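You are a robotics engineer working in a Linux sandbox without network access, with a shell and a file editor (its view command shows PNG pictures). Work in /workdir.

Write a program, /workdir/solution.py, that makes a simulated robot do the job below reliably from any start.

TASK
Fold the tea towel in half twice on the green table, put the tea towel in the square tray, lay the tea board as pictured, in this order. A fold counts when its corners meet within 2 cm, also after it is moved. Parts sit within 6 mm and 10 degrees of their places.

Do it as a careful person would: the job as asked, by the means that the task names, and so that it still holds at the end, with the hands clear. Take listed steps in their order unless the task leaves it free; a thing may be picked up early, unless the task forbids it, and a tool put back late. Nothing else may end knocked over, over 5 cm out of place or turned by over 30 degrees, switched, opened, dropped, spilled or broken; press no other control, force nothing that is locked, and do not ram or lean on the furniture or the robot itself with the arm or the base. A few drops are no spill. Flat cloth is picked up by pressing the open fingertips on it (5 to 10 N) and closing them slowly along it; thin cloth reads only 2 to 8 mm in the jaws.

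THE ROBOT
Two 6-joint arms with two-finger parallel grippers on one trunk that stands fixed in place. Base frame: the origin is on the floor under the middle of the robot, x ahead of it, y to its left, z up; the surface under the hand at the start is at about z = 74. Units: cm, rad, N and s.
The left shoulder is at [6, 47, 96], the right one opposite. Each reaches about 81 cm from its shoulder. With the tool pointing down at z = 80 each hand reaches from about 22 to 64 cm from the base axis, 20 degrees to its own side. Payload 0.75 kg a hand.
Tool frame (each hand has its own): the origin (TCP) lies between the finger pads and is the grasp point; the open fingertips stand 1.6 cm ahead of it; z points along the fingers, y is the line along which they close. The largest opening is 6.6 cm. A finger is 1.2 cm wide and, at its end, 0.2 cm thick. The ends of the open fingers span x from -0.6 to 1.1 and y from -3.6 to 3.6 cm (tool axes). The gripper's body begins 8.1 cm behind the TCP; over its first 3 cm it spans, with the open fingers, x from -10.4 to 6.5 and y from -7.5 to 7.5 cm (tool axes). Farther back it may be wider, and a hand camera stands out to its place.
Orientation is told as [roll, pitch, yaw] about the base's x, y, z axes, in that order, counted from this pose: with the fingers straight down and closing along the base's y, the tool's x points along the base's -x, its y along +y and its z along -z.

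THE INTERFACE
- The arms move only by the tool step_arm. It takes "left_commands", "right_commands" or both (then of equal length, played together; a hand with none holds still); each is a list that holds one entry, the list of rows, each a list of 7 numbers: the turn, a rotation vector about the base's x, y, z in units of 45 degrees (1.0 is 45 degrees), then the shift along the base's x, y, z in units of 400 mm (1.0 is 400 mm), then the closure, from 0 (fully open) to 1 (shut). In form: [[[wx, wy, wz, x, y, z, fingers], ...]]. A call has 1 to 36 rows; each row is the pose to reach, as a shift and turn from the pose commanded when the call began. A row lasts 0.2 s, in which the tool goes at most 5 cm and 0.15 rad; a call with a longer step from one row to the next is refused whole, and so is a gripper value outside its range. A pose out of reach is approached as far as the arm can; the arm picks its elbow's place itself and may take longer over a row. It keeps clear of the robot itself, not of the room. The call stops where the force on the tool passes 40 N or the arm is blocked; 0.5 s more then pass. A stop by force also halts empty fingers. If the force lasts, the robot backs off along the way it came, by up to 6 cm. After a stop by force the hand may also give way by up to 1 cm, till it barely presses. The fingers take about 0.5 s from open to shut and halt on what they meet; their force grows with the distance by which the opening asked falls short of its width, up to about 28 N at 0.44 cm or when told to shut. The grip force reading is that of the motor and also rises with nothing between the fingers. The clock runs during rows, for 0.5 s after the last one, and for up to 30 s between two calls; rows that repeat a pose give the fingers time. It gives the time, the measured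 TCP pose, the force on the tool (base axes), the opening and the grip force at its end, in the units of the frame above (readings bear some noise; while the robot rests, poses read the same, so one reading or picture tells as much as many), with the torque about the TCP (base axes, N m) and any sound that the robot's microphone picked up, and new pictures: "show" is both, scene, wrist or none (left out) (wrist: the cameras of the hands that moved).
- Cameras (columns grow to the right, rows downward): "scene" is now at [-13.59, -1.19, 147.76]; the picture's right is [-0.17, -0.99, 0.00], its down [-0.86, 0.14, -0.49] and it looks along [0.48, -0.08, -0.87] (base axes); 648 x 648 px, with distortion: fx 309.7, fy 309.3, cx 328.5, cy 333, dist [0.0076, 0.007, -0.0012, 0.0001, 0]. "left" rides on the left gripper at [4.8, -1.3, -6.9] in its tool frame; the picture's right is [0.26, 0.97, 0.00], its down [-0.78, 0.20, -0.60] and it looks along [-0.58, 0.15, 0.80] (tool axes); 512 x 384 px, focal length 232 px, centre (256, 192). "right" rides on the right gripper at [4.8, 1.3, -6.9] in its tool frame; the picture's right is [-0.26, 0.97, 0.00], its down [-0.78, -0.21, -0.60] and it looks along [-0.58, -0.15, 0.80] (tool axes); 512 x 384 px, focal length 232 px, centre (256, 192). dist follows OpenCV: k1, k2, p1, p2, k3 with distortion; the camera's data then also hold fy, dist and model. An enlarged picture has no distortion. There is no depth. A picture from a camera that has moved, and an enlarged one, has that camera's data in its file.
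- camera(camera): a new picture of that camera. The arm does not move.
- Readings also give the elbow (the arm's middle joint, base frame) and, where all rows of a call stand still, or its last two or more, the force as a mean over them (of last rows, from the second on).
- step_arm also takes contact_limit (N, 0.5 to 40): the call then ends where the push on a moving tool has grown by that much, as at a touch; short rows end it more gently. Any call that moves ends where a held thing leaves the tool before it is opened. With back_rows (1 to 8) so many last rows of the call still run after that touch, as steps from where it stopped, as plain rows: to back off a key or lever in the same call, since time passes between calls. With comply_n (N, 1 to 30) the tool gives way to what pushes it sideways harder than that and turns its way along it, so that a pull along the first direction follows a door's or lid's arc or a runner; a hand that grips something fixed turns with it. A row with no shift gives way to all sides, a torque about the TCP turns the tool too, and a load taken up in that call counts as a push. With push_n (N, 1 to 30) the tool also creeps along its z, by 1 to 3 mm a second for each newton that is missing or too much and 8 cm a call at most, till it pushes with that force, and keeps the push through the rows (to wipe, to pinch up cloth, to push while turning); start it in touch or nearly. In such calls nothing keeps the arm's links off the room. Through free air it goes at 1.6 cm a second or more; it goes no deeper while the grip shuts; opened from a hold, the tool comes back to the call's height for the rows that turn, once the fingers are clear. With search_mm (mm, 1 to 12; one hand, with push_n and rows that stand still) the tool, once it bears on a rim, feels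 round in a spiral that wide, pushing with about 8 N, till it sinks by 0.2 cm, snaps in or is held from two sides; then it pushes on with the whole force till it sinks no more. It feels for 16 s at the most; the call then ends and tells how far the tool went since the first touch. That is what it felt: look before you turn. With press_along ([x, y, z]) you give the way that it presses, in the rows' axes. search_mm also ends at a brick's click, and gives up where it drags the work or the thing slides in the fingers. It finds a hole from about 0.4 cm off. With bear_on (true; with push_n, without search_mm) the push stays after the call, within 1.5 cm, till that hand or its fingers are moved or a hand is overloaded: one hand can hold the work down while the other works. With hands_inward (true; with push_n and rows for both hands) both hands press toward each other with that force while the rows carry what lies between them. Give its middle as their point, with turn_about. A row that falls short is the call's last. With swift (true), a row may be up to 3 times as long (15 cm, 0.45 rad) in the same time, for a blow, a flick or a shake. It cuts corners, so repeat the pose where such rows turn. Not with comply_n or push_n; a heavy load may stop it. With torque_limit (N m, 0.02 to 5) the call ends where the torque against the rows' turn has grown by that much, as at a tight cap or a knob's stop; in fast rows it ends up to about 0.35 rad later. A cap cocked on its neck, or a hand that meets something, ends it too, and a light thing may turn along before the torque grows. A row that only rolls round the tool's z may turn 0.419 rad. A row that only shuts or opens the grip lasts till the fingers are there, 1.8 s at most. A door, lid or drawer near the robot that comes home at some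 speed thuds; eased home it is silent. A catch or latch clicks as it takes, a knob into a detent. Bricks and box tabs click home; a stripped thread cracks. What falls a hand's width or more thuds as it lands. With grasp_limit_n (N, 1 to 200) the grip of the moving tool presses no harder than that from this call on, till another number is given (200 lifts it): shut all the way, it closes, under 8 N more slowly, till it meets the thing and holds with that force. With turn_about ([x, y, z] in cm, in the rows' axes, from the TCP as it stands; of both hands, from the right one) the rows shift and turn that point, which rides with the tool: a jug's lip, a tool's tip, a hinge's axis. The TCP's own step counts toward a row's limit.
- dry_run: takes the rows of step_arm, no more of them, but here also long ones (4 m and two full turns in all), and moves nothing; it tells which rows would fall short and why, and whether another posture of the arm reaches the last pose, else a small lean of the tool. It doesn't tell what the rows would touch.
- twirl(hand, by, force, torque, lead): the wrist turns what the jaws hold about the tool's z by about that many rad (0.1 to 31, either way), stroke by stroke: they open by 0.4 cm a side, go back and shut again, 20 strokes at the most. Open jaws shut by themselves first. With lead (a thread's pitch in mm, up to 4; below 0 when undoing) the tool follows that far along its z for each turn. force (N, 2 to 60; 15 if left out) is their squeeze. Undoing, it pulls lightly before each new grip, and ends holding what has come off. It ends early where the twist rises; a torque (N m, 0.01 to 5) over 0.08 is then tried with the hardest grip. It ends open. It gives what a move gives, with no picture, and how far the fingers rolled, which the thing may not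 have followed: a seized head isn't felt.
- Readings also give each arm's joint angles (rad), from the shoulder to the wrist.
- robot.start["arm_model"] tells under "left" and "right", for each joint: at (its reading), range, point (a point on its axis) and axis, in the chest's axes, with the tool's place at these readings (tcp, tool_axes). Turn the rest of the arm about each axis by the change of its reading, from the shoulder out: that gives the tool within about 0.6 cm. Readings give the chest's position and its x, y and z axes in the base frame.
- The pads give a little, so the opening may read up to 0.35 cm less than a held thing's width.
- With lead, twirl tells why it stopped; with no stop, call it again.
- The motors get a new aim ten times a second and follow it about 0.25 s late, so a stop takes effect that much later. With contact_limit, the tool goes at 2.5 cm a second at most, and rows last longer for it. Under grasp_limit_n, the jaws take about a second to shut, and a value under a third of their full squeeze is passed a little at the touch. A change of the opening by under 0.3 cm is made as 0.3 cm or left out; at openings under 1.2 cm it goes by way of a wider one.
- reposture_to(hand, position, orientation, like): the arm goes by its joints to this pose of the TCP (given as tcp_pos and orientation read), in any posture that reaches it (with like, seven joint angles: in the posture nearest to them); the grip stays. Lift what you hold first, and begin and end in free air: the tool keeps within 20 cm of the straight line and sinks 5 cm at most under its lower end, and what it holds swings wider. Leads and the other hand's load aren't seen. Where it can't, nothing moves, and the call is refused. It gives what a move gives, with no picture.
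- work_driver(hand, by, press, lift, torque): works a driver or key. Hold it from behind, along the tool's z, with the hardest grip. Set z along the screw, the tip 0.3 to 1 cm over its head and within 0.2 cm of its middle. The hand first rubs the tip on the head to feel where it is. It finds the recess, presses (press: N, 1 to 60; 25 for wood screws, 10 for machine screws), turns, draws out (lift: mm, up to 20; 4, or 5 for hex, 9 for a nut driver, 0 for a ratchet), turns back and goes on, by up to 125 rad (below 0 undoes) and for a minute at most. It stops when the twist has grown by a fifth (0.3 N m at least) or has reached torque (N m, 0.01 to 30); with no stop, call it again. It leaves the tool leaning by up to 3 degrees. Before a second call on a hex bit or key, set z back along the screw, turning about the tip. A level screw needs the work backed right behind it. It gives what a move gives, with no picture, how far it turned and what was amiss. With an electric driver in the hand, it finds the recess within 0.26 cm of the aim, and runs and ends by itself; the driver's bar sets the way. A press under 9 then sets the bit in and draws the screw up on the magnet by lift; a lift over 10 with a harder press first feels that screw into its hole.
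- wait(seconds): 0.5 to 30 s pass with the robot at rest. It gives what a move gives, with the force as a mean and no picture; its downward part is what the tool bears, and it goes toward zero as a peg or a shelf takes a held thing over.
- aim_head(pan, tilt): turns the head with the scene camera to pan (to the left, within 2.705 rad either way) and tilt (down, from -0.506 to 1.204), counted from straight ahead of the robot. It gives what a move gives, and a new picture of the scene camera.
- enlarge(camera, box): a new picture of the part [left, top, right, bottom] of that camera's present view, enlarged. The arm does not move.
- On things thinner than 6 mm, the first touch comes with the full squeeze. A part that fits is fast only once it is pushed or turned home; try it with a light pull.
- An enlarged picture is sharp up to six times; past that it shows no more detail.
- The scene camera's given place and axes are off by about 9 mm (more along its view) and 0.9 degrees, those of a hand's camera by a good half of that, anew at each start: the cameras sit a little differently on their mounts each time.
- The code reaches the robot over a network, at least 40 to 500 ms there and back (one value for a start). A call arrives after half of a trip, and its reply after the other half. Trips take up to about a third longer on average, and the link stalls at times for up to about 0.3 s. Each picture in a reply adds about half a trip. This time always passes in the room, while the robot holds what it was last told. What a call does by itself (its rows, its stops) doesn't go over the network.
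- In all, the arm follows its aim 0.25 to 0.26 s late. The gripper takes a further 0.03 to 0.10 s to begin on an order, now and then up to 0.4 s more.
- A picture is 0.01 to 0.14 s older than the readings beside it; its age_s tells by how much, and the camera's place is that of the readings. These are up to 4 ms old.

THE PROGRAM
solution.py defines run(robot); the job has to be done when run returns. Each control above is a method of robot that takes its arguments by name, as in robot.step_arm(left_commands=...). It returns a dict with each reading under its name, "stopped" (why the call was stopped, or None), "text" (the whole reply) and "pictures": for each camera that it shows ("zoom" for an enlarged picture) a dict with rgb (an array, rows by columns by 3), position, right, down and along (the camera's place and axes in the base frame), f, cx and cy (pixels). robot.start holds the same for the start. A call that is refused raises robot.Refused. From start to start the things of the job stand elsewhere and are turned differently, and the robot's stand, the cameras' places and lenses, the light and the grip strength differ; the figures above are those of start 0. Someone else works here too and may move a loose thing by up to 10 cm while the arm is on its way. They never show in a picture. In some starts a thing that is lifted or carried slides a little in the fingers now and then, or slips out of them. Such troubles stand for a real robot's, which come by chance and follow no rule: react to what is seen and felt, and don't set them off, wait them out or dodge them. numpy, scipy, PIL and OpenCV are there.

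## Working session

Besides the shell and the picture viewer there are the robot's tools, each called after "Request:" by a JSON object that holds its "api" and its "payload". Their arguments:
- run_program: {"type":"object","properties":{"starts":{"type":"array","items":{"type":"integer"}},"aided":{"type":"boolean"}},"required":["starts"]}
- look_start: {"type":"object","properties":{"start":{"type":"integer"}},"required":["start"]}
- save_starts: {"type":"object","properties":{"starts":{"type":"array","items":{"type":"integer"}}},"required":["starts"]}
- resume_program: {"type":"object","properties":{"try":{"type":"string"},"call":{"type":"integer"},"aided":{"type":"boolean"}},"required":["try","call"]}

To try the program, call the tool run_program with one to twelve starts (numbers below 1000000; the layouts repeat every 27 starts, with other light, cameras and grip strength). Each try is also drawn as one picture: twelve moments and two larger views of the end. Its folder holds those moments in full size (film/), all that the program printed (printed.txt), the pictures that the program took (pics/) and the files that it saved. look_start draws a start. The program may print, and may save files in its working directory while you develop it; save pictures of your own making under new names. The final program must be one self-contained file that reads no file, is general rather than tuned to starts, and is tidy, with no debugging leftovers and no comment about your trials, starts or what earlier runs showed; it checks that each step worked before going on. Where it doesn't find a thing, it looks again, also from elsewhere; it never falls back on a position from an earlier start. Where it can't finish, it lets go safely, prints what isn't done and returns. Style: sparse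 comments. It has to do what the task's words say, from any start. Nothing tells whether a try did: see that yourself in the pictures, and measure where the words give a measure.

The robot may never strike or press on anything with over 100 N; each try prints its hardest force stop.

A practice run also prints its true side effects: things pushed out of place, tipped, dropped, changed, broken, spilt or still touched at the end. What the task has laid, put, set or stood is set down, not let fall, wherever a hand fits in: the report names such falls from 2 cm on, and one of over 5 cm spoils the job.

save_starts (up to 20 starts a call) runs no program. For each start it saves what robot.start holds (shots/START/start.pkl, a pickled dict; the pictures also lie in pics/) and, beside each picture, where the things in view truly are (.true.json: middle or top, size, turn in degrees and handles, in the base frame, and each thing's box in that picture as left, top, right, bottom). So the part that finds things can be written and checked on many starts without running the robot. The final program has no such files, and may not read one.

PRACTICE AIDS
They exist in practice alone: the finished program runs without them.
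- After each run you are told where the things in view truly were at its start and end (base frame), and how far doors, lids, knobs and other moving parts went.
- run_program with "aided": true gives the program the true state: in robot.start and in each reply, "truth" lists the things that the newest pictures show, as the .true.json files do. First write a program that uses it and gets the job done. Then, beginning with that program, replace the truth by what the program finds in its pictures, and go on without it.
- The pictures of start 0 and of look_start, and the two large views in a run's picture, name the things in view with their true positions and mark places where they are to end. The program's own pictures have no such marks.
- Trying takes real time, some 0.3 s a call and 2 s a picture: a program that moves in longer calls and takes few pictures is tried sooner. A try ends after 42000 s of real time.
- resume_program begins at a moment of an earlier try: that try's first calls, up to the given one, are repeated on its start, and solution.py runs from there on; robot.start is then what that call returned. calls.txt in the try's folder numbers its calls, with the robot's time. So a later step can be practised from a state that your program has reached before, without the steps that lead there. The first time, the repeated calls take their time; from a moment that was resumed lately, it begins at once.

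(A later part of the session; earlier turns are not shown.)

```bash
cd /workdir; cat src/g_cloth.py; cat exp/t3.py exp/e18.py exp/r22.py exp/dev.py
```

```text
# ---------------------------------------------------------------- seeing the towel

TOWEL = 28.5
CHECK = 3.45
PACE = 0.25


def printed(u, v):
    """How dark the checks are at places on the towel, counted from its white corner."""
    first, second = (np.clip(0.5 + (0.775 - np.abs((w + 0.45) % CHECK - CHECK / 2)) / 0.2, 0, 1) for w in (u, v))
    return first + second + 1.2 * first * second


def standardised(samples):
    return unit(samples - samples.mean(-1, keepdims=True))


def patch(along, across, step=0.2):
    return Grid((along[0], across[0]), (along[1] + 0.01, across[1] + 0.01), step).xy.reshape(-1, 2)


def crossing(first, second):
    """Where two lines meet, each given as a point and a normal."""
    return np.linalg.solve([first[1], second[1]], [first[0] @ first[1], second[0] @ second[1]])


class Cloth:
    """The towel seen from above: its outline, counter-clockwise, and where that is hem and corner."""

    def __init__(self, view, centre, floor, others, ground):
        self.grid = grid = Grid(centre[:2] - 30, centre[:2] + 30, 0.1)
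        red, light, blue = np.moveaxis(grid.rectify(view, view.levels, floor + 0.1), -1, 0)
        self.ink = blue - red - light
        self.mask = towel_patch(view, grid, others, ground[MAP.index(grid.xy)], floor + 0.1)
        if not self.mask.any():
            raise Trouble("the towel is not in sight")
        contours = cv2.findContours(np.uint8(self.mask.T), cv2.RETR_EXTERNAL, cv2.CHAIN_APPROX_NONE)[0]
        points = grid.low + grid.step * max(contours, key=len)[::-1, 0]
        points = ndimage.gaussian_filter1d(points, 1.5, axis=0, mode="wrap")
        way = np.cumsum(norm(points - np.roll(points, 1, 0)))
        self.outline = np.stack([np.interp(np.arange(way[0], way[-1], PACE), way, v) for v in points.T], 1)
        self.tangents = unit(ndimage.gaussian_filter1d(self.outline, 1 / PACE, axis=0, order=1, mode="wrap"))
        self.middle, self.area = grid.xy[self.mask].mean(0), self.mask.sum() * grid.step ** 2

    def likeness(self, origins, directions, points, patterns):
        """How well patches laid at origins along directions match each pattern, at best over small turns and shifts."""
        best = -1.0
        for angle in (-0.14, -0.07, 0.0, 0.07, 0.14):
            along = heading(angle_of(directions) + angle)[:, None]
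            for shift in (-0.15, 0.0, 0.15):
                xy = origins[:, None] + points[:, :1] * along + (points[:, 1:] + shift) * left_of(along)
                seen = sample(self.ink, (xy - self.grid.low)[..., ::-1] / self.grid.step)
                best = np.maximum(best, standardised(seen) @ standardised(patterns).T)
        return best

    @cached_property
    def hems(self):
        """For each point of the outline, its likeness to the towel's white hem and to its blue one."""
        points = patch((-1.9, 1.9), (0.15, 2.95))
        u, v = points.T
        patterns = [printed(u + phase, depth) for depth in (v, TOWEL - v) for phase in np.arange(16) * CHECK / 16]
        return self.likeness(self.outline, self.tangents, points, np.array(patterns)).reshape(-1, 2, 16).max(-1)

    @cached_property
    def tips(self):
        """The outline's sharp points as (index, turn of the outline there, likeness to a corner of the towel)."""
        arm = int(2.2 / PACE)
        onward, back = (unit(np.roll(self.outline, -k, 0) - self.outline) for k in (arm, -arm))
        bend = wrap(angle_of(onward) - angle_of(-back))
        index = np.flatnonzero((bend > 0.7) & (bend == ndimage.maximum_filter1d(bend, 2 * arm + 1, mode="wrap")))
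        points = patch((0.15, 3.0), (0.15, 3.0))
        u, v = points.T
        patterns = np.array([printed(a, b) for a in (u, TOWEL - u) for b in (v, TOWEL - v)])
        along = heading(angle_of(onward + back)[index] - np.pi / 4)
        match = np.max([self.likeness(self.outline[index] + shift * along, along, points, patterns)
                        for shift in (-0.3, -0.15, 0.0)], (0, 2))
        return list(zip(index, bend[index], match))

    def pairs(self, crosswise=0.0):
        """Pairs of outline points to lift the towel by, the best first: (worth, first, second, known to be taut).

        Points on a hem are better than points on a fold, and best if they lie on the same hem.
        Pairs that lie one ahead of the other are worth so much more as crosswise says.
        """
        count, likeness, kind = len(self.outline), self.hems.max(1), self.hems.argmax(1)
        corners, tips = (np.array([index for index, _, match in self.tips if match > least], int) for least in (0.9, 0.72))
        cramped = 4 - np.min(cdist(self.outline, self.outline[tips]), 1, initial=4)
        first, second = np.mgrid[:count:2, :count:2].reshape(2, -1)
        chord, steps = self.outline[second] - self.outline[first], (second - first) % count
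        length, hem = norm(chord), np.clip((likeness - 0.72) / 0.18, 0, 1)
        askew = sum(np.abs(wrap(angle_of(self.tangents[index]) - angle_of(chord))) for index in (first, second))
        hemmed = np.cumsum(np.tile(likeness > 0.85, 2)) * PACE
        hemmed = hemmed[first + steps] - hemmed[first]
        same = ((kind[first] == kind[second]) & (steps * PACE < 27)
                & np.all((corners - first[:, None]) % count > steps[:, None], 1))
        straight = np.clip(1.2 - askew, 0, 1)
        alone = 5 * hem - 1.2 * cramped
        worth = (0.5 * np.minimum(length, 41 - length) + alone[first] + alone[second]
                 + same * hem[first] * hem[second] * (3 + straight * (5 + 0.3 * np.minimum(hemmed, 20))))
        for start, end in zip(corners, np.roll(corners, -1)):
            whole = (end - start) % count
            if norm(self.outline[end] - self.outline[start]) > max(TOWEL - 3.5, whole * PACE - 3.5):
                worth += 6 * ((first - start) % count + steps < whole)
        worth += crosswise * unit(chord)[:, 0] ** 2
        worth[(length < 8) | (length > 26) | (2 * steps > count)] = -np.inf
        taut = same & (straight == 1) & (hemmed > length - 2)
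        while worth.max(initial=-np.inf) > -np.inf:
            best = np.argmax(worth)
            yield worth[best], first[best], second[best], taut[best]
            worth[np.abs(first - first[best]) + np.abs(second - second[best]) < 2.5 / PACE] = -np.inf

    def side(self, outward, low=-0.35, high=0.35):
        """A line along part of the side that faces a direction, as a point and its outward normal."""
        ahead, aside = self.outline @ outward, self.outline @ left_of(outward)
        share = (aside - aside.min()) / np.ptp(aside) - 0.5
        facing = (share > low) & (share < high) & (self.tangents @ left_of(outward) > 0.7)
        points = self.outline[facing & (ahead > np.max(ahead[facing], initial=-np.inf) - 3)]
        if len(points) < 6:
            raise Trouble("the towel has no straight side")
        dx, dy, x, y = cv2.fitLine(np.float32(points), cv2.DIST_L1, 0, 0.01, 0.01)[:, 0].astype(float)
        normal = np.array([dy, -dx])
        return np.array([x, y]), normal * np.sign(normal @ outward)

    @cached_property
    def corners(self):
        """Where the four sides meet: near left, near right, far right, far left."""
        yaw = wrap(4 * enclosing_box(self.outline)[0][2]) / 4
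        sides = [self.side(heading(yaw + quarter * np.pi / 2)) for quarter in (1, 2, 3, 0)]
        return np.array([crossing(sides[k], sides[(k + 1) % 4]) for k in range(4)])

    def end(self, sense):
        """The left and the right corner of the near (-1) or the far (1) end, from the sides right next to them."""
        ahead = heading(wrap(4 * enclosing_box(self.outline)[0][2]) / 4)
        hem = self.side(sense * ahead, -0.42, 0.42)
        return [crossing(hem, self.side(side * left_of(ahead), *sorted(-side * sense * np.array([0.12, 0.45])))) for side in (1, -1)]

    @cached_property
    def ends(self):
        """For each of the corners, the tip of the outline near it that is most like a corner of the towel."""
        index, _, match = map(np.array, zip(*self.tips))
        return self.outline[index[np.argmax(match - 0.08 * cdist(self.corners, self.outline[index]), 1)]]

    @property
    def is_open(self):
        """Whether it lies spread out but for some pleats."""
        return self.area > 0.76 * TOWEL ** 2 and norm(self.ends - np.roll(self.ends, 1, 0)).min() > TOWEL - 9

    @cached_property
    def ears(self):
        """The corners that are turned over."""
        if not self.is_open:
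            return []
        index, _, match = map(np.array, zip(*self.tips))
        lack = cdist(self.corners, self.outline)
        return [k for k in range(4) if 0.85 < lack[k].min() < 6.5 and not np.any((match > 0.88) & (lack[k, index] < 3.5))]

    def flaws(self, width, length):
        """How far the sides differ from a rectangle's, how far the outline strays, and the worst lack at a corner."""
        corners = self.corners
        sides = np.roll(corners, -1, 0) - corners
        inside = np.min([(self.outline - corner) @ left_of(unit(side)) for corner, side in zip(corners, sides)], 0)
        lack = [norm(self.outline - corner).min() for corner in corners]
        return norm(sides) - [width, length, width, length], np.abs(inside).max(), max(lack)

    def beyond(self, point, outward, unseen=np.inf):
        """How far the side that runs near a point lies beyond it."""
        ahead, aside = ((self.outline - point) @ np.c_[outward, left_of(outward)]).T
        near = ahead[(np.abs(aside) < 2.5) & (np.abs(ahead) < 3)]
        return np.median(near) if len(near) else unseen

    def evenness(self):
        """How like one even pattern of checks three quarters of the top face are at least."""
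        inside = shrunk(self.mask, 12)
        ink = (self.ink - self.ink[inside].mean()) * inside
        yaw = enclosing_box(self.outline)[0][2]
        pattern = 0.0
        for axis in (yaw, yaw + np.pi / 2):
            waves = np.exp(2j * np.pi / CHECK * self.grid.xy[inside] @ heading(axis + np.arange(-0.2, 0.21, 0.02)).T)
            parts = ink[inside] @ waves
            pattern += np.real(waves * np.conj(parts))[:, np.argmax(np.abs(parts))]
        model = np.zeros(ink.shape)
        model[inside] = pattern
        both, first, second = (self.grid.ring_mean(image, 0, 2.6)[inside] for image in (ink * model, ink ** 2, model ** 2))
        return np.quantile(both / np.sqrt(first * second), 0.25)

    def whiteness(self, outward):
        """Near 1 if the side that faces a direction is the white hem, near -1 if the opposite one is."""
        facing = self.tangents @ left_of(outward)
        white, blue = np.maximum(self.hems - 0.75, 0).T
        return np.tanh(np.sum((white - blue) * np.sign(facing) * (np.abs(facing) > 0.9)) / 3)

    def halfway(self, near, far, inward):
        """The middle of a side: there a white stripe ends, as counted from the white hem."""
        along, shifts = unit(far - near), np.arange(-1.7, 1.71, 0.05)
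        points = (near + far) / 2 + shifts[:, None] * along
        xy = points[:, None] + np.arange(0.6, 4, 0.1)[:, None] * inward
        rise = np.mean(self.grid.read(self.ink, xy + 0.15 * along) - self.grid.read(self.ink, xy - 0.15 * along), 1)
        middle = points[np.argmax((np.abs(rise) + self.whiteness(-along) * rise) * np.exp(-shifts ** 2 / 3))]
        rim = self.outline[np.argmin(norm(self.outline - middle))]
        return middle + ((rim - middle) @ inward) * inward

    def middle_line(self):
        """The middles of the left and the right side, and the direction from the one to the other."""
        near_left, near_right, far_right, far_left = self.corners
        across = unit(near_right + far_right - near_left - far_left)
        return [self.halfway(near_left, far_left, across), self.halfway(near_right, far_right, -across)], across
def fingers(rig,h):
    p,a=rig.pose(h); o=rig.opening(h)/2
    return np.round([p+a@(PAD+[0,s*o,0])-[0,0,TABLE] for s in (1,-1)],2).tolist()
def watch_folder(detail=False):
    trace(Folder,'fetch','unpinch','spread_by_one','stretch','trail','put_down','fold_once','fold_again','to_tray','lies_flat')
    def wrapm(name,after,before=None):
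        f=getattr(Folder,name)
        def g(self,*a,**k):
            if before: before(self,*a)
            r=f(self,*a,**k); after(self,r,*a); return r
        setattr(Folder,name,g)
    def after_pinch(self,r,grips,*a):
        log(f'#{self.rig.robot.n} t={self.rig.robot.t} pinch',r,[(h,g.xy,round(np.degrees(g.yaw)),round(np.degrees(g.pitch)),'tip-aim',self.tips(h)-at(g.xy,TABLE),self.rig.opening(h)) for h,g in grips.items()])
    wrapm('pinch',after_pinch)
    def after_plan(self,r,cloth,*a): log('   plan',round(float(next(cloth.pairs())[0]),1),r and r[1:])
    wrapm('plan_spreading',after_plan)
    if detail:
        def mid(self): 
            hs=[h for h in HANDS if self.tips(h)[2]<TABLE+25] or HANDS; return np.mean([self.tips(h) for h in hs],0)
        def sn(self,tag): m=mid(self); snap(self.rig,m[:2],tag,13,max(TABLE,m[2]-6))
        def after_follow(self,r,steps):
            log('      follow',r,[(h,self.tips(h)-[0,0,TABLE],'err',self.rig.position(h)-p[0]) for h,p in steps[-1].items()])
            if len(steps)>1: sn(self,'f')
        wrapm('follow',after_follow)
        wrapm('press',lambda self,r,grips,*a:log('      pressed',[(h,self.tips(h)-at(g.xy,TABLE)) for h,g in grips.items()]))
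    def look(self,points,margin=3.0,floor=TABLE):
        rig=self.rig; view=rig.look("scene",at(points,floor),margin); t=rig.robot.truth.get('tea towel',{})
        n=f's{rig.robot.n:03d}'; cv2.imwrite(n+'.png',view.rgb[...,::-1]); tr=towel_truth(rig) if t else None
        pickle.dump(dict(f=view.f,centre=view.centre,position=view.position,axes=view.axes,green=view.green,corners=tr,floor=floor,ground=np.packbits(self.scene.ground),middle=(np.min(points,0)+np.max(points,0))/2,others=np.packbits(grown(self.scene.pixels_of_things(view),3))),open(n+'.pkl','wb'))
        log(f'#{rig.robot.n} t={rig.robot.t} rt={time.time()-_t0:.0f} SNAP',None if tr is None else np.round(tr-[0,0,TABLE],1).tolist(),'top',t.get('top_z'))
        return Cloth(view,(np.min(points,0)+np.max(points,0))/2,floor,grown(self.scene.pixels_of_things(view),3),self.scene.ground)
    Folder.look=look
def flaws(cl,w,l):
    try: log('   flaws',cl.flaws(w,l),'corners',cl.corners.tolist() and np.round(cl.corners,1).tolist())
    except Trouble as e: log('   flaws',e)
def mism(rig):
    c=towel_truth(rig); return np.round(np.sort(cdist(c,c)[np.triu_indices(4,1)]),1).tolist()
def resume(robot,path,detail=True):
    d=pickle.load(open(path,'rb')); robot,rig,scene=load_state(robot,path); watch_folder(detail)
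    F=Folder.__new__(Folder); F.rig,F.scene,F.porter=rig,scene,Porter(rig,scene); F.__dict__.update(d['folder']); F.map_room()
    return robot,rig,scene,F
import os
def rel(rig,out=AHEAD,order=None):
    c=towel_truth(rig); d=c[:,:2]-c[:,:2].mean(0); o=dict(zip('TABU',order))
    return ' '.join(f'{n}({d[o[n]]@out:.1f},{d[o[n]]@left_of(out):.1f},z{c[o[n],2]-TABLE:.1f})' for n in 'ATUB')+' top %.1f'%(rig.robot.truth['tea towel']['top_z']-TABLE)
< truncated lines 254-255 >
...='right' else -1
    return [int(np.argmax(d@(s*np.array(w)))) for w in ([1,1],[-1,1],[-1,-1],[1,-1])]
def strip_rel(rig,o):
    c=towel_truth(rig); return f'T-A {np.round(c[o[0]]-c[o[1]],1)[:2]} U-B {np.round(c[o[3]]-c[o[2]],1)[:2]}'
def absl(rig,o):
    c=towel_truth(rig)[o]-[0,0,TABLE]; return ' '.join(f'{n}({p[0]:.1f},{p[1]:.1f},z{p[2]:.1f})' for n,p in zip('ATUB',c[[1,0,3,2]]))
def say2(*a): print(*a); log('>>>',*a)
class Enough(Exception): pass
def start_number(): return int(os.getcwd().split('start')[-1].split('/')[0].split('_')[0]) if 'start' in os.getcwd() else 0
def instrument(robot,rig,scene,F,limit=1e9,cycles=9,shots=True):
    prep=F.prepare; S=dict(k=0,phase=0,last=0,cycle=0,spin=0.)
    def prepare():
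        cl=prep(); S['k']+=1; save_state(rig,scene,f"st{robot.n+1:03d}",folder={k:getattr(F,k) for k in ('place','strip','square','headroom')},o=S.get('o'))
        log('   area %.2f'%(cl.area/TOWEL**2))
        return cl
    F.prepare=prepare
    def hook(name,f):
        g=getattr(F,name); setattr(F,name,lambda *a,**k:f(g,*a,**k))
    def carrying(g,grip,c): r=g(grip,c); S['spin']=r[1][1]; log('   carrying %.1f'%r[0],round(grip.pitch,2),round(grip.yaw,2),np.array(r[1][1:])); return r
    hook('plan_carrying',carrying)
    def turnplan(g,c):
        r=g(c)
        if S['phase']==2: log('   turning %.1f'%r[0],np.round(c,1).tolist(),r[1] and [(h[0],round(p.gather.pitch,2),round(p.entry.pitch,2),round(p.end.pitch,2),round(p.entry.yaw,2),round(p.end.yaw,2),np.abs(p.steps-TURN).max(0).round(2).tolist()) for h,p in r[1].items()])
        return r
    hook('plan_turning',turnplan)
    def halving(g,c,far): r=g(c,far); S.setdefault('fars',{})[far]=r[0]; S['far']=min(S['fars'],key=S['fars'].get); log('   halving',far,r[0],r[2]); return r
    hook('plan_halving',halving)
    def slide(g,gr,s): log('   slide',[(h,x.xy,round(x.pitch,2),np.atleast_2d(s[h])[-1]) for h,x in gr.items()]); return g(gr,s)
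    hook('slide',slide)
    def passes(g,*a):
        if robot.t>limit: raise Enough()
        return g(*a)
    hook('plan_spreading',passes)
    def spread(g):
        S['cycle']+=1
        if S['cycle']>cycles: raise Enough()
        k=S['k']; r=g(); say2('flat after',S['k']-k-1,'t',robot.t); return r
    hook('spread',spread)
    def shot(tag,wrists=''):
        if not shots: return
        hands=HANDS if S['phase']==2 else ['left']; tag=tag if S['phase']==2 else 't'+tag
        tp=[rig.position(h)+TIP*rig.axes(h)[:,2] for h in hands]; m=np.mean(tp,0); snap(rig,m[:2],tag,15,max(TABLE,m[2]-6))
        log('   @',tag,'jaws',*[rig.opening(h) for h in hands],'tips',*[np.round(p-[0,0,TABLE],1) for p in tp],absl(rig,S['o']))
        for h in hands:
            if h[0] in wrists: p=F.tips(h); snap(rig,p[:2],tag+h[0].upper(),6.5,p[2]+1.0,h)
    def phase(n):
        def f(g,*a,**k):
            S['phase']=S['last']=n
            if n==1: S['c0']=towel_truth(rig); S['fars']={}; log('   before',mism(rig))
            try: return g(*a,**k)
            finally:
                S['phase']=0
                if n==1: S['o']=layers(S['c0'],S['far']); log('LAYERS',S['o'])
        return f
    hook('fold_once',phase(1)); hook('fold_again',phase(2)); hook('to_tray',phase(3))
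    def stage(g,cl,len_):
        r=g(cl,len_); o=S['o']
        try: fl=cl.flaws(TOWEL/2,TOWEL/2); fl=f'{np.round(fl[0],1)} {fl[1]:.1f} {fl[2]:.1f} ev {cl.evenness():.2f} corners {np.round(cl.corners,1).tolist()}'
        except Trouble: fl='-'
        log('   @ stage',r,absl(rig,o),fl); m=mism(rig)
        say2(('','fold1','fold2','tray')[S['last']],'stage',r,*((m[1],strip_rel(rig,o)) if m[2]>20 else (m[-1],rel(rig,heading(S['spin']) if S['last']==3 else AHEAD,o))))
        if r and r==S.get('force'): S['force']=None; say2('FORCED redo'); return 0
        return r
    hook('stage',stage)
    def clamp(g,*a):
        r=g(*a); say2('jaws',[rig.opening(h) for h in a[0]]) if not r else log('   jaws',[rig.opening(h) for h in a[0]]); shot('took','l'); return r
    hook('clamp',clamp)
    def enter(g,*a): r=g(*a); shot('in','lr'); return r
    hook('enter',enter)
    def follow(g,steps,**k):
        r=g(steps,**k)
        if S['phase']==2 and k.get('rows')==3: shot('rise','lr')
        if S['phase']==2 and k.get('rows')==4 or S['phase']==3 and k.get('speed')==1.8: shot('land')
        return r
    hook('follow',follow)
    def pressed(g,grips,push):
        r=g(grips,push)
        if S['phase']>=2: log('      press',*[np.round(F.tips(h)-at(x.xy,x.floor),2) for h,x in grips.items()])
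        if S['phase']==3 and 'left' in grips and shots: p=F.tips('left'); snap(rig,p[:2],'toutL',6.5,p[2]+1.0,'left')
        return r
    hook('press',pressed)
    def taking(g,c): r=g(c); S['phase']==3 and log('   taking %.1f'%r[0],np.round(c,1).tolist()); return r
    hook('plan_taking',taking)
    global turning
    turn0=turning
    def turning(hand,grip,start,corners,steps):
        r=turn0(hand,grip,start,corners,steps)
        if S['phase']==2 and rig.closure['left']==1: log('   @ aim',hand,np.round(corners,2).tolist(),'start',start,'grip',grip.xy,'end',np.round(r[-1][0]+TIP*r[-1][1][:,2],2))
        return r
    return S
def keep(rig,v,tag,**kw):
    cv2.imwrite(f'w{rig.robot.n:04d}_{tag}.jpg',v.rgb[...,::-1],[cv2.IMWRITE_JPEG_QUALITY,95]); pickle.dump(dict(f=v.f,centre=v.centre,position=v.position,axes=v.axes,green=v.green,**kw),open(f'w{rig.robot.n:04d}_{tag}.pkl','wb'))
def watch_board():
    trace(Porter,'take','carry','set_aside','search','judge','recheck','make_way')
    for name in ('set_down','travel'):
        def w(f,name=name):
            def g(self,*a):
                r=f(self,*a)
                if not r: log('   FAILED',name)
                return r
            return g
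        setattr(Porter,name,w(getattr(Porter,name)))
    lk=Rig.look
    def look(self,*a,**k): self.robot.view=lk(self,*a,**k); return self.robot.view
    Rig.look=look
    for name in ('observe','in_hand'):
        def w(f,name=name):
            def g(self,hand,a,*b):
                r=f(self,hand,a,*b); kind=a if b else a.kind; exp=b[0] if b else a.foot; got=r[0] if b else (r.foot if r else None)
                t=true_of(self.rig,self.scene,kind,exp); keep(self.rig,self.rig.robot.view,name,kind=kind.name,exp=exp,true=t)
                log(f'   #{self.rig.robot.n} {name} {kind.name} exp',exp,'seen-exp',None if got is None else got-exp,'true-exp',t and t[0]-exp,'tilt',t and t[1],'lev %.1f'%np.degrees(norm(turn_vector(r[1]))) if b else '' if not r else f'{np.degrees(r.tilt):.1f} proof {r.proof:.2f}','open',self.rig.opening(hand))
                return r
            return g
        setattr(Porter,name,w(getattr(Porter,name)))
    fb=Scene.follow_board
    def follow_board(self,view):
        b=self.board; fb(self,view); t=self.rig.robot.truth.get('bamboo tea board')
        if b is not self.board: log('   BOARD moved',self.board-b,'true-mine',t and np.array(t['centre'][:2])-self.rig.robot.gauge-self.board[:2])
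    Scene.follow_board=follow_board
def board_only(robot):
    robot,rig,scene=begin(robot); watch_board(); P=Porter(rig,scene)
    try: P.lay_board()
    except Trouble as e: say2('trouble',e); give_up(rig)
    except Exception: log(traceback.format_exc()); print('crash'); give_up(rig)
    final_report(rig,scene); say2('t',robot.t)
def whole(robot,limit,cycles,shots=True,force=None,board_until=1e9):
    robot,rig,scene=begin(robot); watch_folder(); watch_board(); trace(Folder,'smooth','comb','swivel','retrieve','rub','iron','shift','take_end'); trace(Porter,'pull')
    P=Porter(rig,scene); F=Folder(rig,scene,P); log('zone',F.place,F.strip,F.square); instrument(robot,rig,scene,F,limit,cycles,shots)['force']=force
    for step in (F.fold_and_stow,P.lay_board):
        if step==P.lay_board and robot.t>board_until: return
        try: step()
        except Enough: say2('enough'); rig.park()
        except Trouble as e: say2('trouble',e); give_up(rig)
        except Exception: log(traceback.format_exc()); print('crash'); give_up(rig)
    final_report(rig,scene)
def run(robot): whole(robot,1050,3,force={59:3,72:3,54:3,55:2,78:2,70:1}.get(start_number()),board_until=850)


import pickle, time, sys
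np.set_printoptions(linewidth=200,suppress=True,precision=2)
_log=open('log.txt','w'); _t0=time.time()
def log(*a): print(*a,file=_log,flush=True)
class Spy:
    def __init__(s,robot): s._r=robot; s.start=robot.start; s.Refused=robot.Refused; s.n=0; s.truth={}; s.t=0; s._note(robot.start)
    def _note(s,r):
        s.t=r.get('time_s',s.t)
        if r.get('truth'):
            s.things=r['truth']; s.truth.update({t['name']:t for t in r['truth']})
    def __getattr__(s,k):
        f=getattr(s._r,k)
        def g(**kw):
            r=f(**kw); s.n+=1; s._note(r)
            if r.get('stopped'): log('   [call',s.n,'stopped]',r['stopped'][:90])
            return r
        return g
def say(rig,h,tag=''):
    l=rig.reading; p,R=rig.pose(h)
    log(f'#{rig.robot.n} t={rig.robot.t} rt={time.time()-_t0:.0f}',tag,h,p,lean_and_yaw(h,p,R),'F',l[h+'_ft_force'],'open',l[h+'_opening'],l[h+'_grip_force'])
_adj=adjust
def adjust(rig,s,b):
    b,m=_adj(rig,s,b); log('adjust',b,[c[0][0] for c in s],m); return b,m
def dump_cal(rig,board,**kw):
    pickle.dump(dict(errors=rig.errors,head=rig.head_errors,board=board,mount=rig.mount,lens=rig.lens['scene'].__dict__,**kw),open('calib.pkl','wb'))
import functools, traceback
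def trace(cls,*names):
    for name in names:
        def wrapit(f,name=name):
            @functools.wraps(f)
            def g(self,*a,**k):
                def sh(x):
                    if isinstance(x,Thing): return f'{x.kind.name}{x.foot}y{x.yaw:.2f}p{x.proof:.2f}'
                    if isinstance(x,Kind): return x.name
                    if isinstance(x,Cloth): return ''
                    if isinstance(x,Plan): return f'<{x.hand} c{x.cost:.1f} l{np.degrees(x.lean):.0f} {np.degrees(x.taking):.0f}>{np.degrees(x.setting):.0f}>'
                    if isinstance(x,np.ndarray): return str(x) if x.size<9 else '.'
                    if isinstance(x,(tuple,list)): return '('+','.join(map(sh,x))+')'
                    if callable(x): return 'f'
                    if isinstance(x,float): return f'{x:.2f}'
                    return str(x)[:60]
                rb=self.rig.robot; pre=' '.join(map(sh,a)); n0=rb.n
                r=f(self,*a,**k)
                log(f'#{n0}-{rb.n} t={rb.t} rt={time.time()-_t0:.0f} {name} {pre} -> {sh(r)}')
                return r
            return g
        setattr(cls,name,wrapit(getattr(cls,name)))
def begin(robot):
    robot=Spy(robot); rig=Rig(robot); rig.park(); rig.aim_head(-0.08,0.87); pano=rig.raw_panorama(); board=calibrate(rig,pano)
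    scene=Scene(rig,board,rig.calibrated('scene',pano)); dump_cal(rig,board,pano=pano.__dict__)
    log('scene',board,scene.tray,[(t.kind.name,t.foot[:2],round(t.proof,2)) for t in scene.loose])
    b=robot.truth.get('bamboo tea board'); robot.gauge=np.array(b['centre'][:2])-board[:2] if b else np.zeros(2); log('gauge',robot.gauge)
    return robot,rig,scene
KN={'cup stand':'cup stand','cup':'celadon cup','pot':'small clay pot','infuser':'steel infuser','lid':'clay lid'}
def true_of(rig,scene,kind,foot):
    T=[t for t in getattr(rig.robot,'things',[]) if t['name']==KN[kind.name]]
    if not T: return None
    t=min(T,key=lambda t:norm(np.array(t['centre'][:2])-foot[:2]))
    return np.r_[np.array(t['centre'][:2])-rig.robot.gauge,t['foot_top_z'][0]],t.get('tilt')
def watch_porter():
    trace(Porter,'approach','take','carry','lay','set_aside','search')
    for name in ('observe','in_hand'):
        def w(f,name=name):
            def g(self,hand,a,*b):
                r=f(self,hand,a,*b); kind=a if b else a.kind; exp=b[0] if b else a.foot; got=r if b else (r.foot if r else None)
                t=true_of(self.rig,self.scene,kind,exp)
                log(f'   #{self.rig.robot.n} {name} {kind.name} exp',exp,'seen-exp',None if got is None else got-exp,'true-exp',t and t[0]-exp,'tilt',t and t[1],'' if b or not r else f'proof {r.proof:.2f} yaw {r.yaw:.2f}','open',self.rig.opening(hand))
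                return r
            return g
        setattr(Porter,name,w(getattr(Porter,name)))
    def wg(f):
        def g(self,hand,position=None,axes=None,opening=None,**k):
            r=f(self,hand,position,axes,opening,**k)
            if position is not None: log('      go',position,'err',self.position(hand)-position)
            return r
        return g
    Rig.go=wg(Rig.go)
def final_report(rig,scene):
    rig.park(); rig.look('scene',at(scene.board,TABLE),22); T=rig.robot.things
    b=[t for t in T if 'tea board' in t['name']][0]; B=np.array([*b['centre'][:2],np.radians(b['yaw'])])
    for t in T:
        if t['name'] in KN.values():
            p=(np.array(t['centre'][:2])-B[:2])@rz(B[2])[:2,:2]; R=np.vstack([POT_RING,STAND_RINGS]); d=(p-R)[np.argmin(norm(p-R))]
            log('FINAL',t['name'],d,'off %.2f'%norm(d),t['foot_top_z'],'tilt',t['tilt'],'yaw',t['yaw']-b['yaw'] if 'pot' in t['name'] else '')
def save_state(rig,scene,name='state',**kw):
    d=dict(rig={k:v for k,v in rig.__dict__.items() if k not in("robot","reading","lens","move")},lens={k:dict(rgb=v.rgb,f=v.f,centre=v.centre,position=v.position,axes=v.axes) for k,v in rig.lens.items()},
      scene={k:v for k,v in scene.__dict__.items() if k not in('rig','view','loose','laid')},loose=[(KINDS.index(t.kind),t.foot,t.yaw,t.proof) for t in scene.loose],laid=[(KINDS.index(t.kind),t.foot,t.yaw,t.proof) for t in scene.laid],gauge=rig.robot.gauge,n=rig.robot.n,**kw)
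    rig.reading=rig.robot.wait(seconds=0.5); d['n']=rig.robot.n
    pickle.dump(d,open(name+'.pkl','wb')); log('STATE',name,'call',rig.robot.n,'t',rig.robot.t)
def load_state(robot,path):
    d=pickle.load(open(path,'rb')); robot=Spy(robot); robot.n=d['n']; robot.gauge=d['gauge']
    rig=Rig.__new__(Rig); rig.__dict__.update(d['rig']); rig.robot=robot; rig.reading=robot.start; rig.lens={k:View(**v) for k,v in d['lens'].items()}
    scene=Scene.__new__(Scene); scene.__dict__.update(d['scene']); scene.rig=rig
    scene.loose,scene.laid=[[Thing(KINDS[k],f,y,p) for k,f,y,p in d[n]] for n in('loose','laid')]
    return robot,rig,scene
def towel_truth(rig):
    t=rig.robot.truth['tea towel']; return np.array(t['own_corners'])-at(rig.robot.gauge,0.)
def snap(rig,c,tag='',margin=21,z=TABLE,cam='scene'):
    v=rig.look(cam,at(c,z),margin); t=rig.robot.truth.get('tea towel',{})
    cv2.imwrite(f's{rig.robot.n:03d}_{tag}.png',v.rgb[...,::-1]); pickle.dump(dict(f=v.f,centre=v.centre,position=v.position,axes=v.axes,green=v.green,corners=towel_truth(rig)),open(f's{rig.robot.n:03d}_{tag}.pkl','wb'))
    log(f'#{rig.robot.n} t={rig.robot.t} rt={time.time()-_t0:.0f} SNAP {tag}',np.round(towel_truth(rig),1).tolist(),'open',t.get('lies_open'),'top',t.get('top_z'),'jaws',[rig.opening(h) for h in HANDS]); return v
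```

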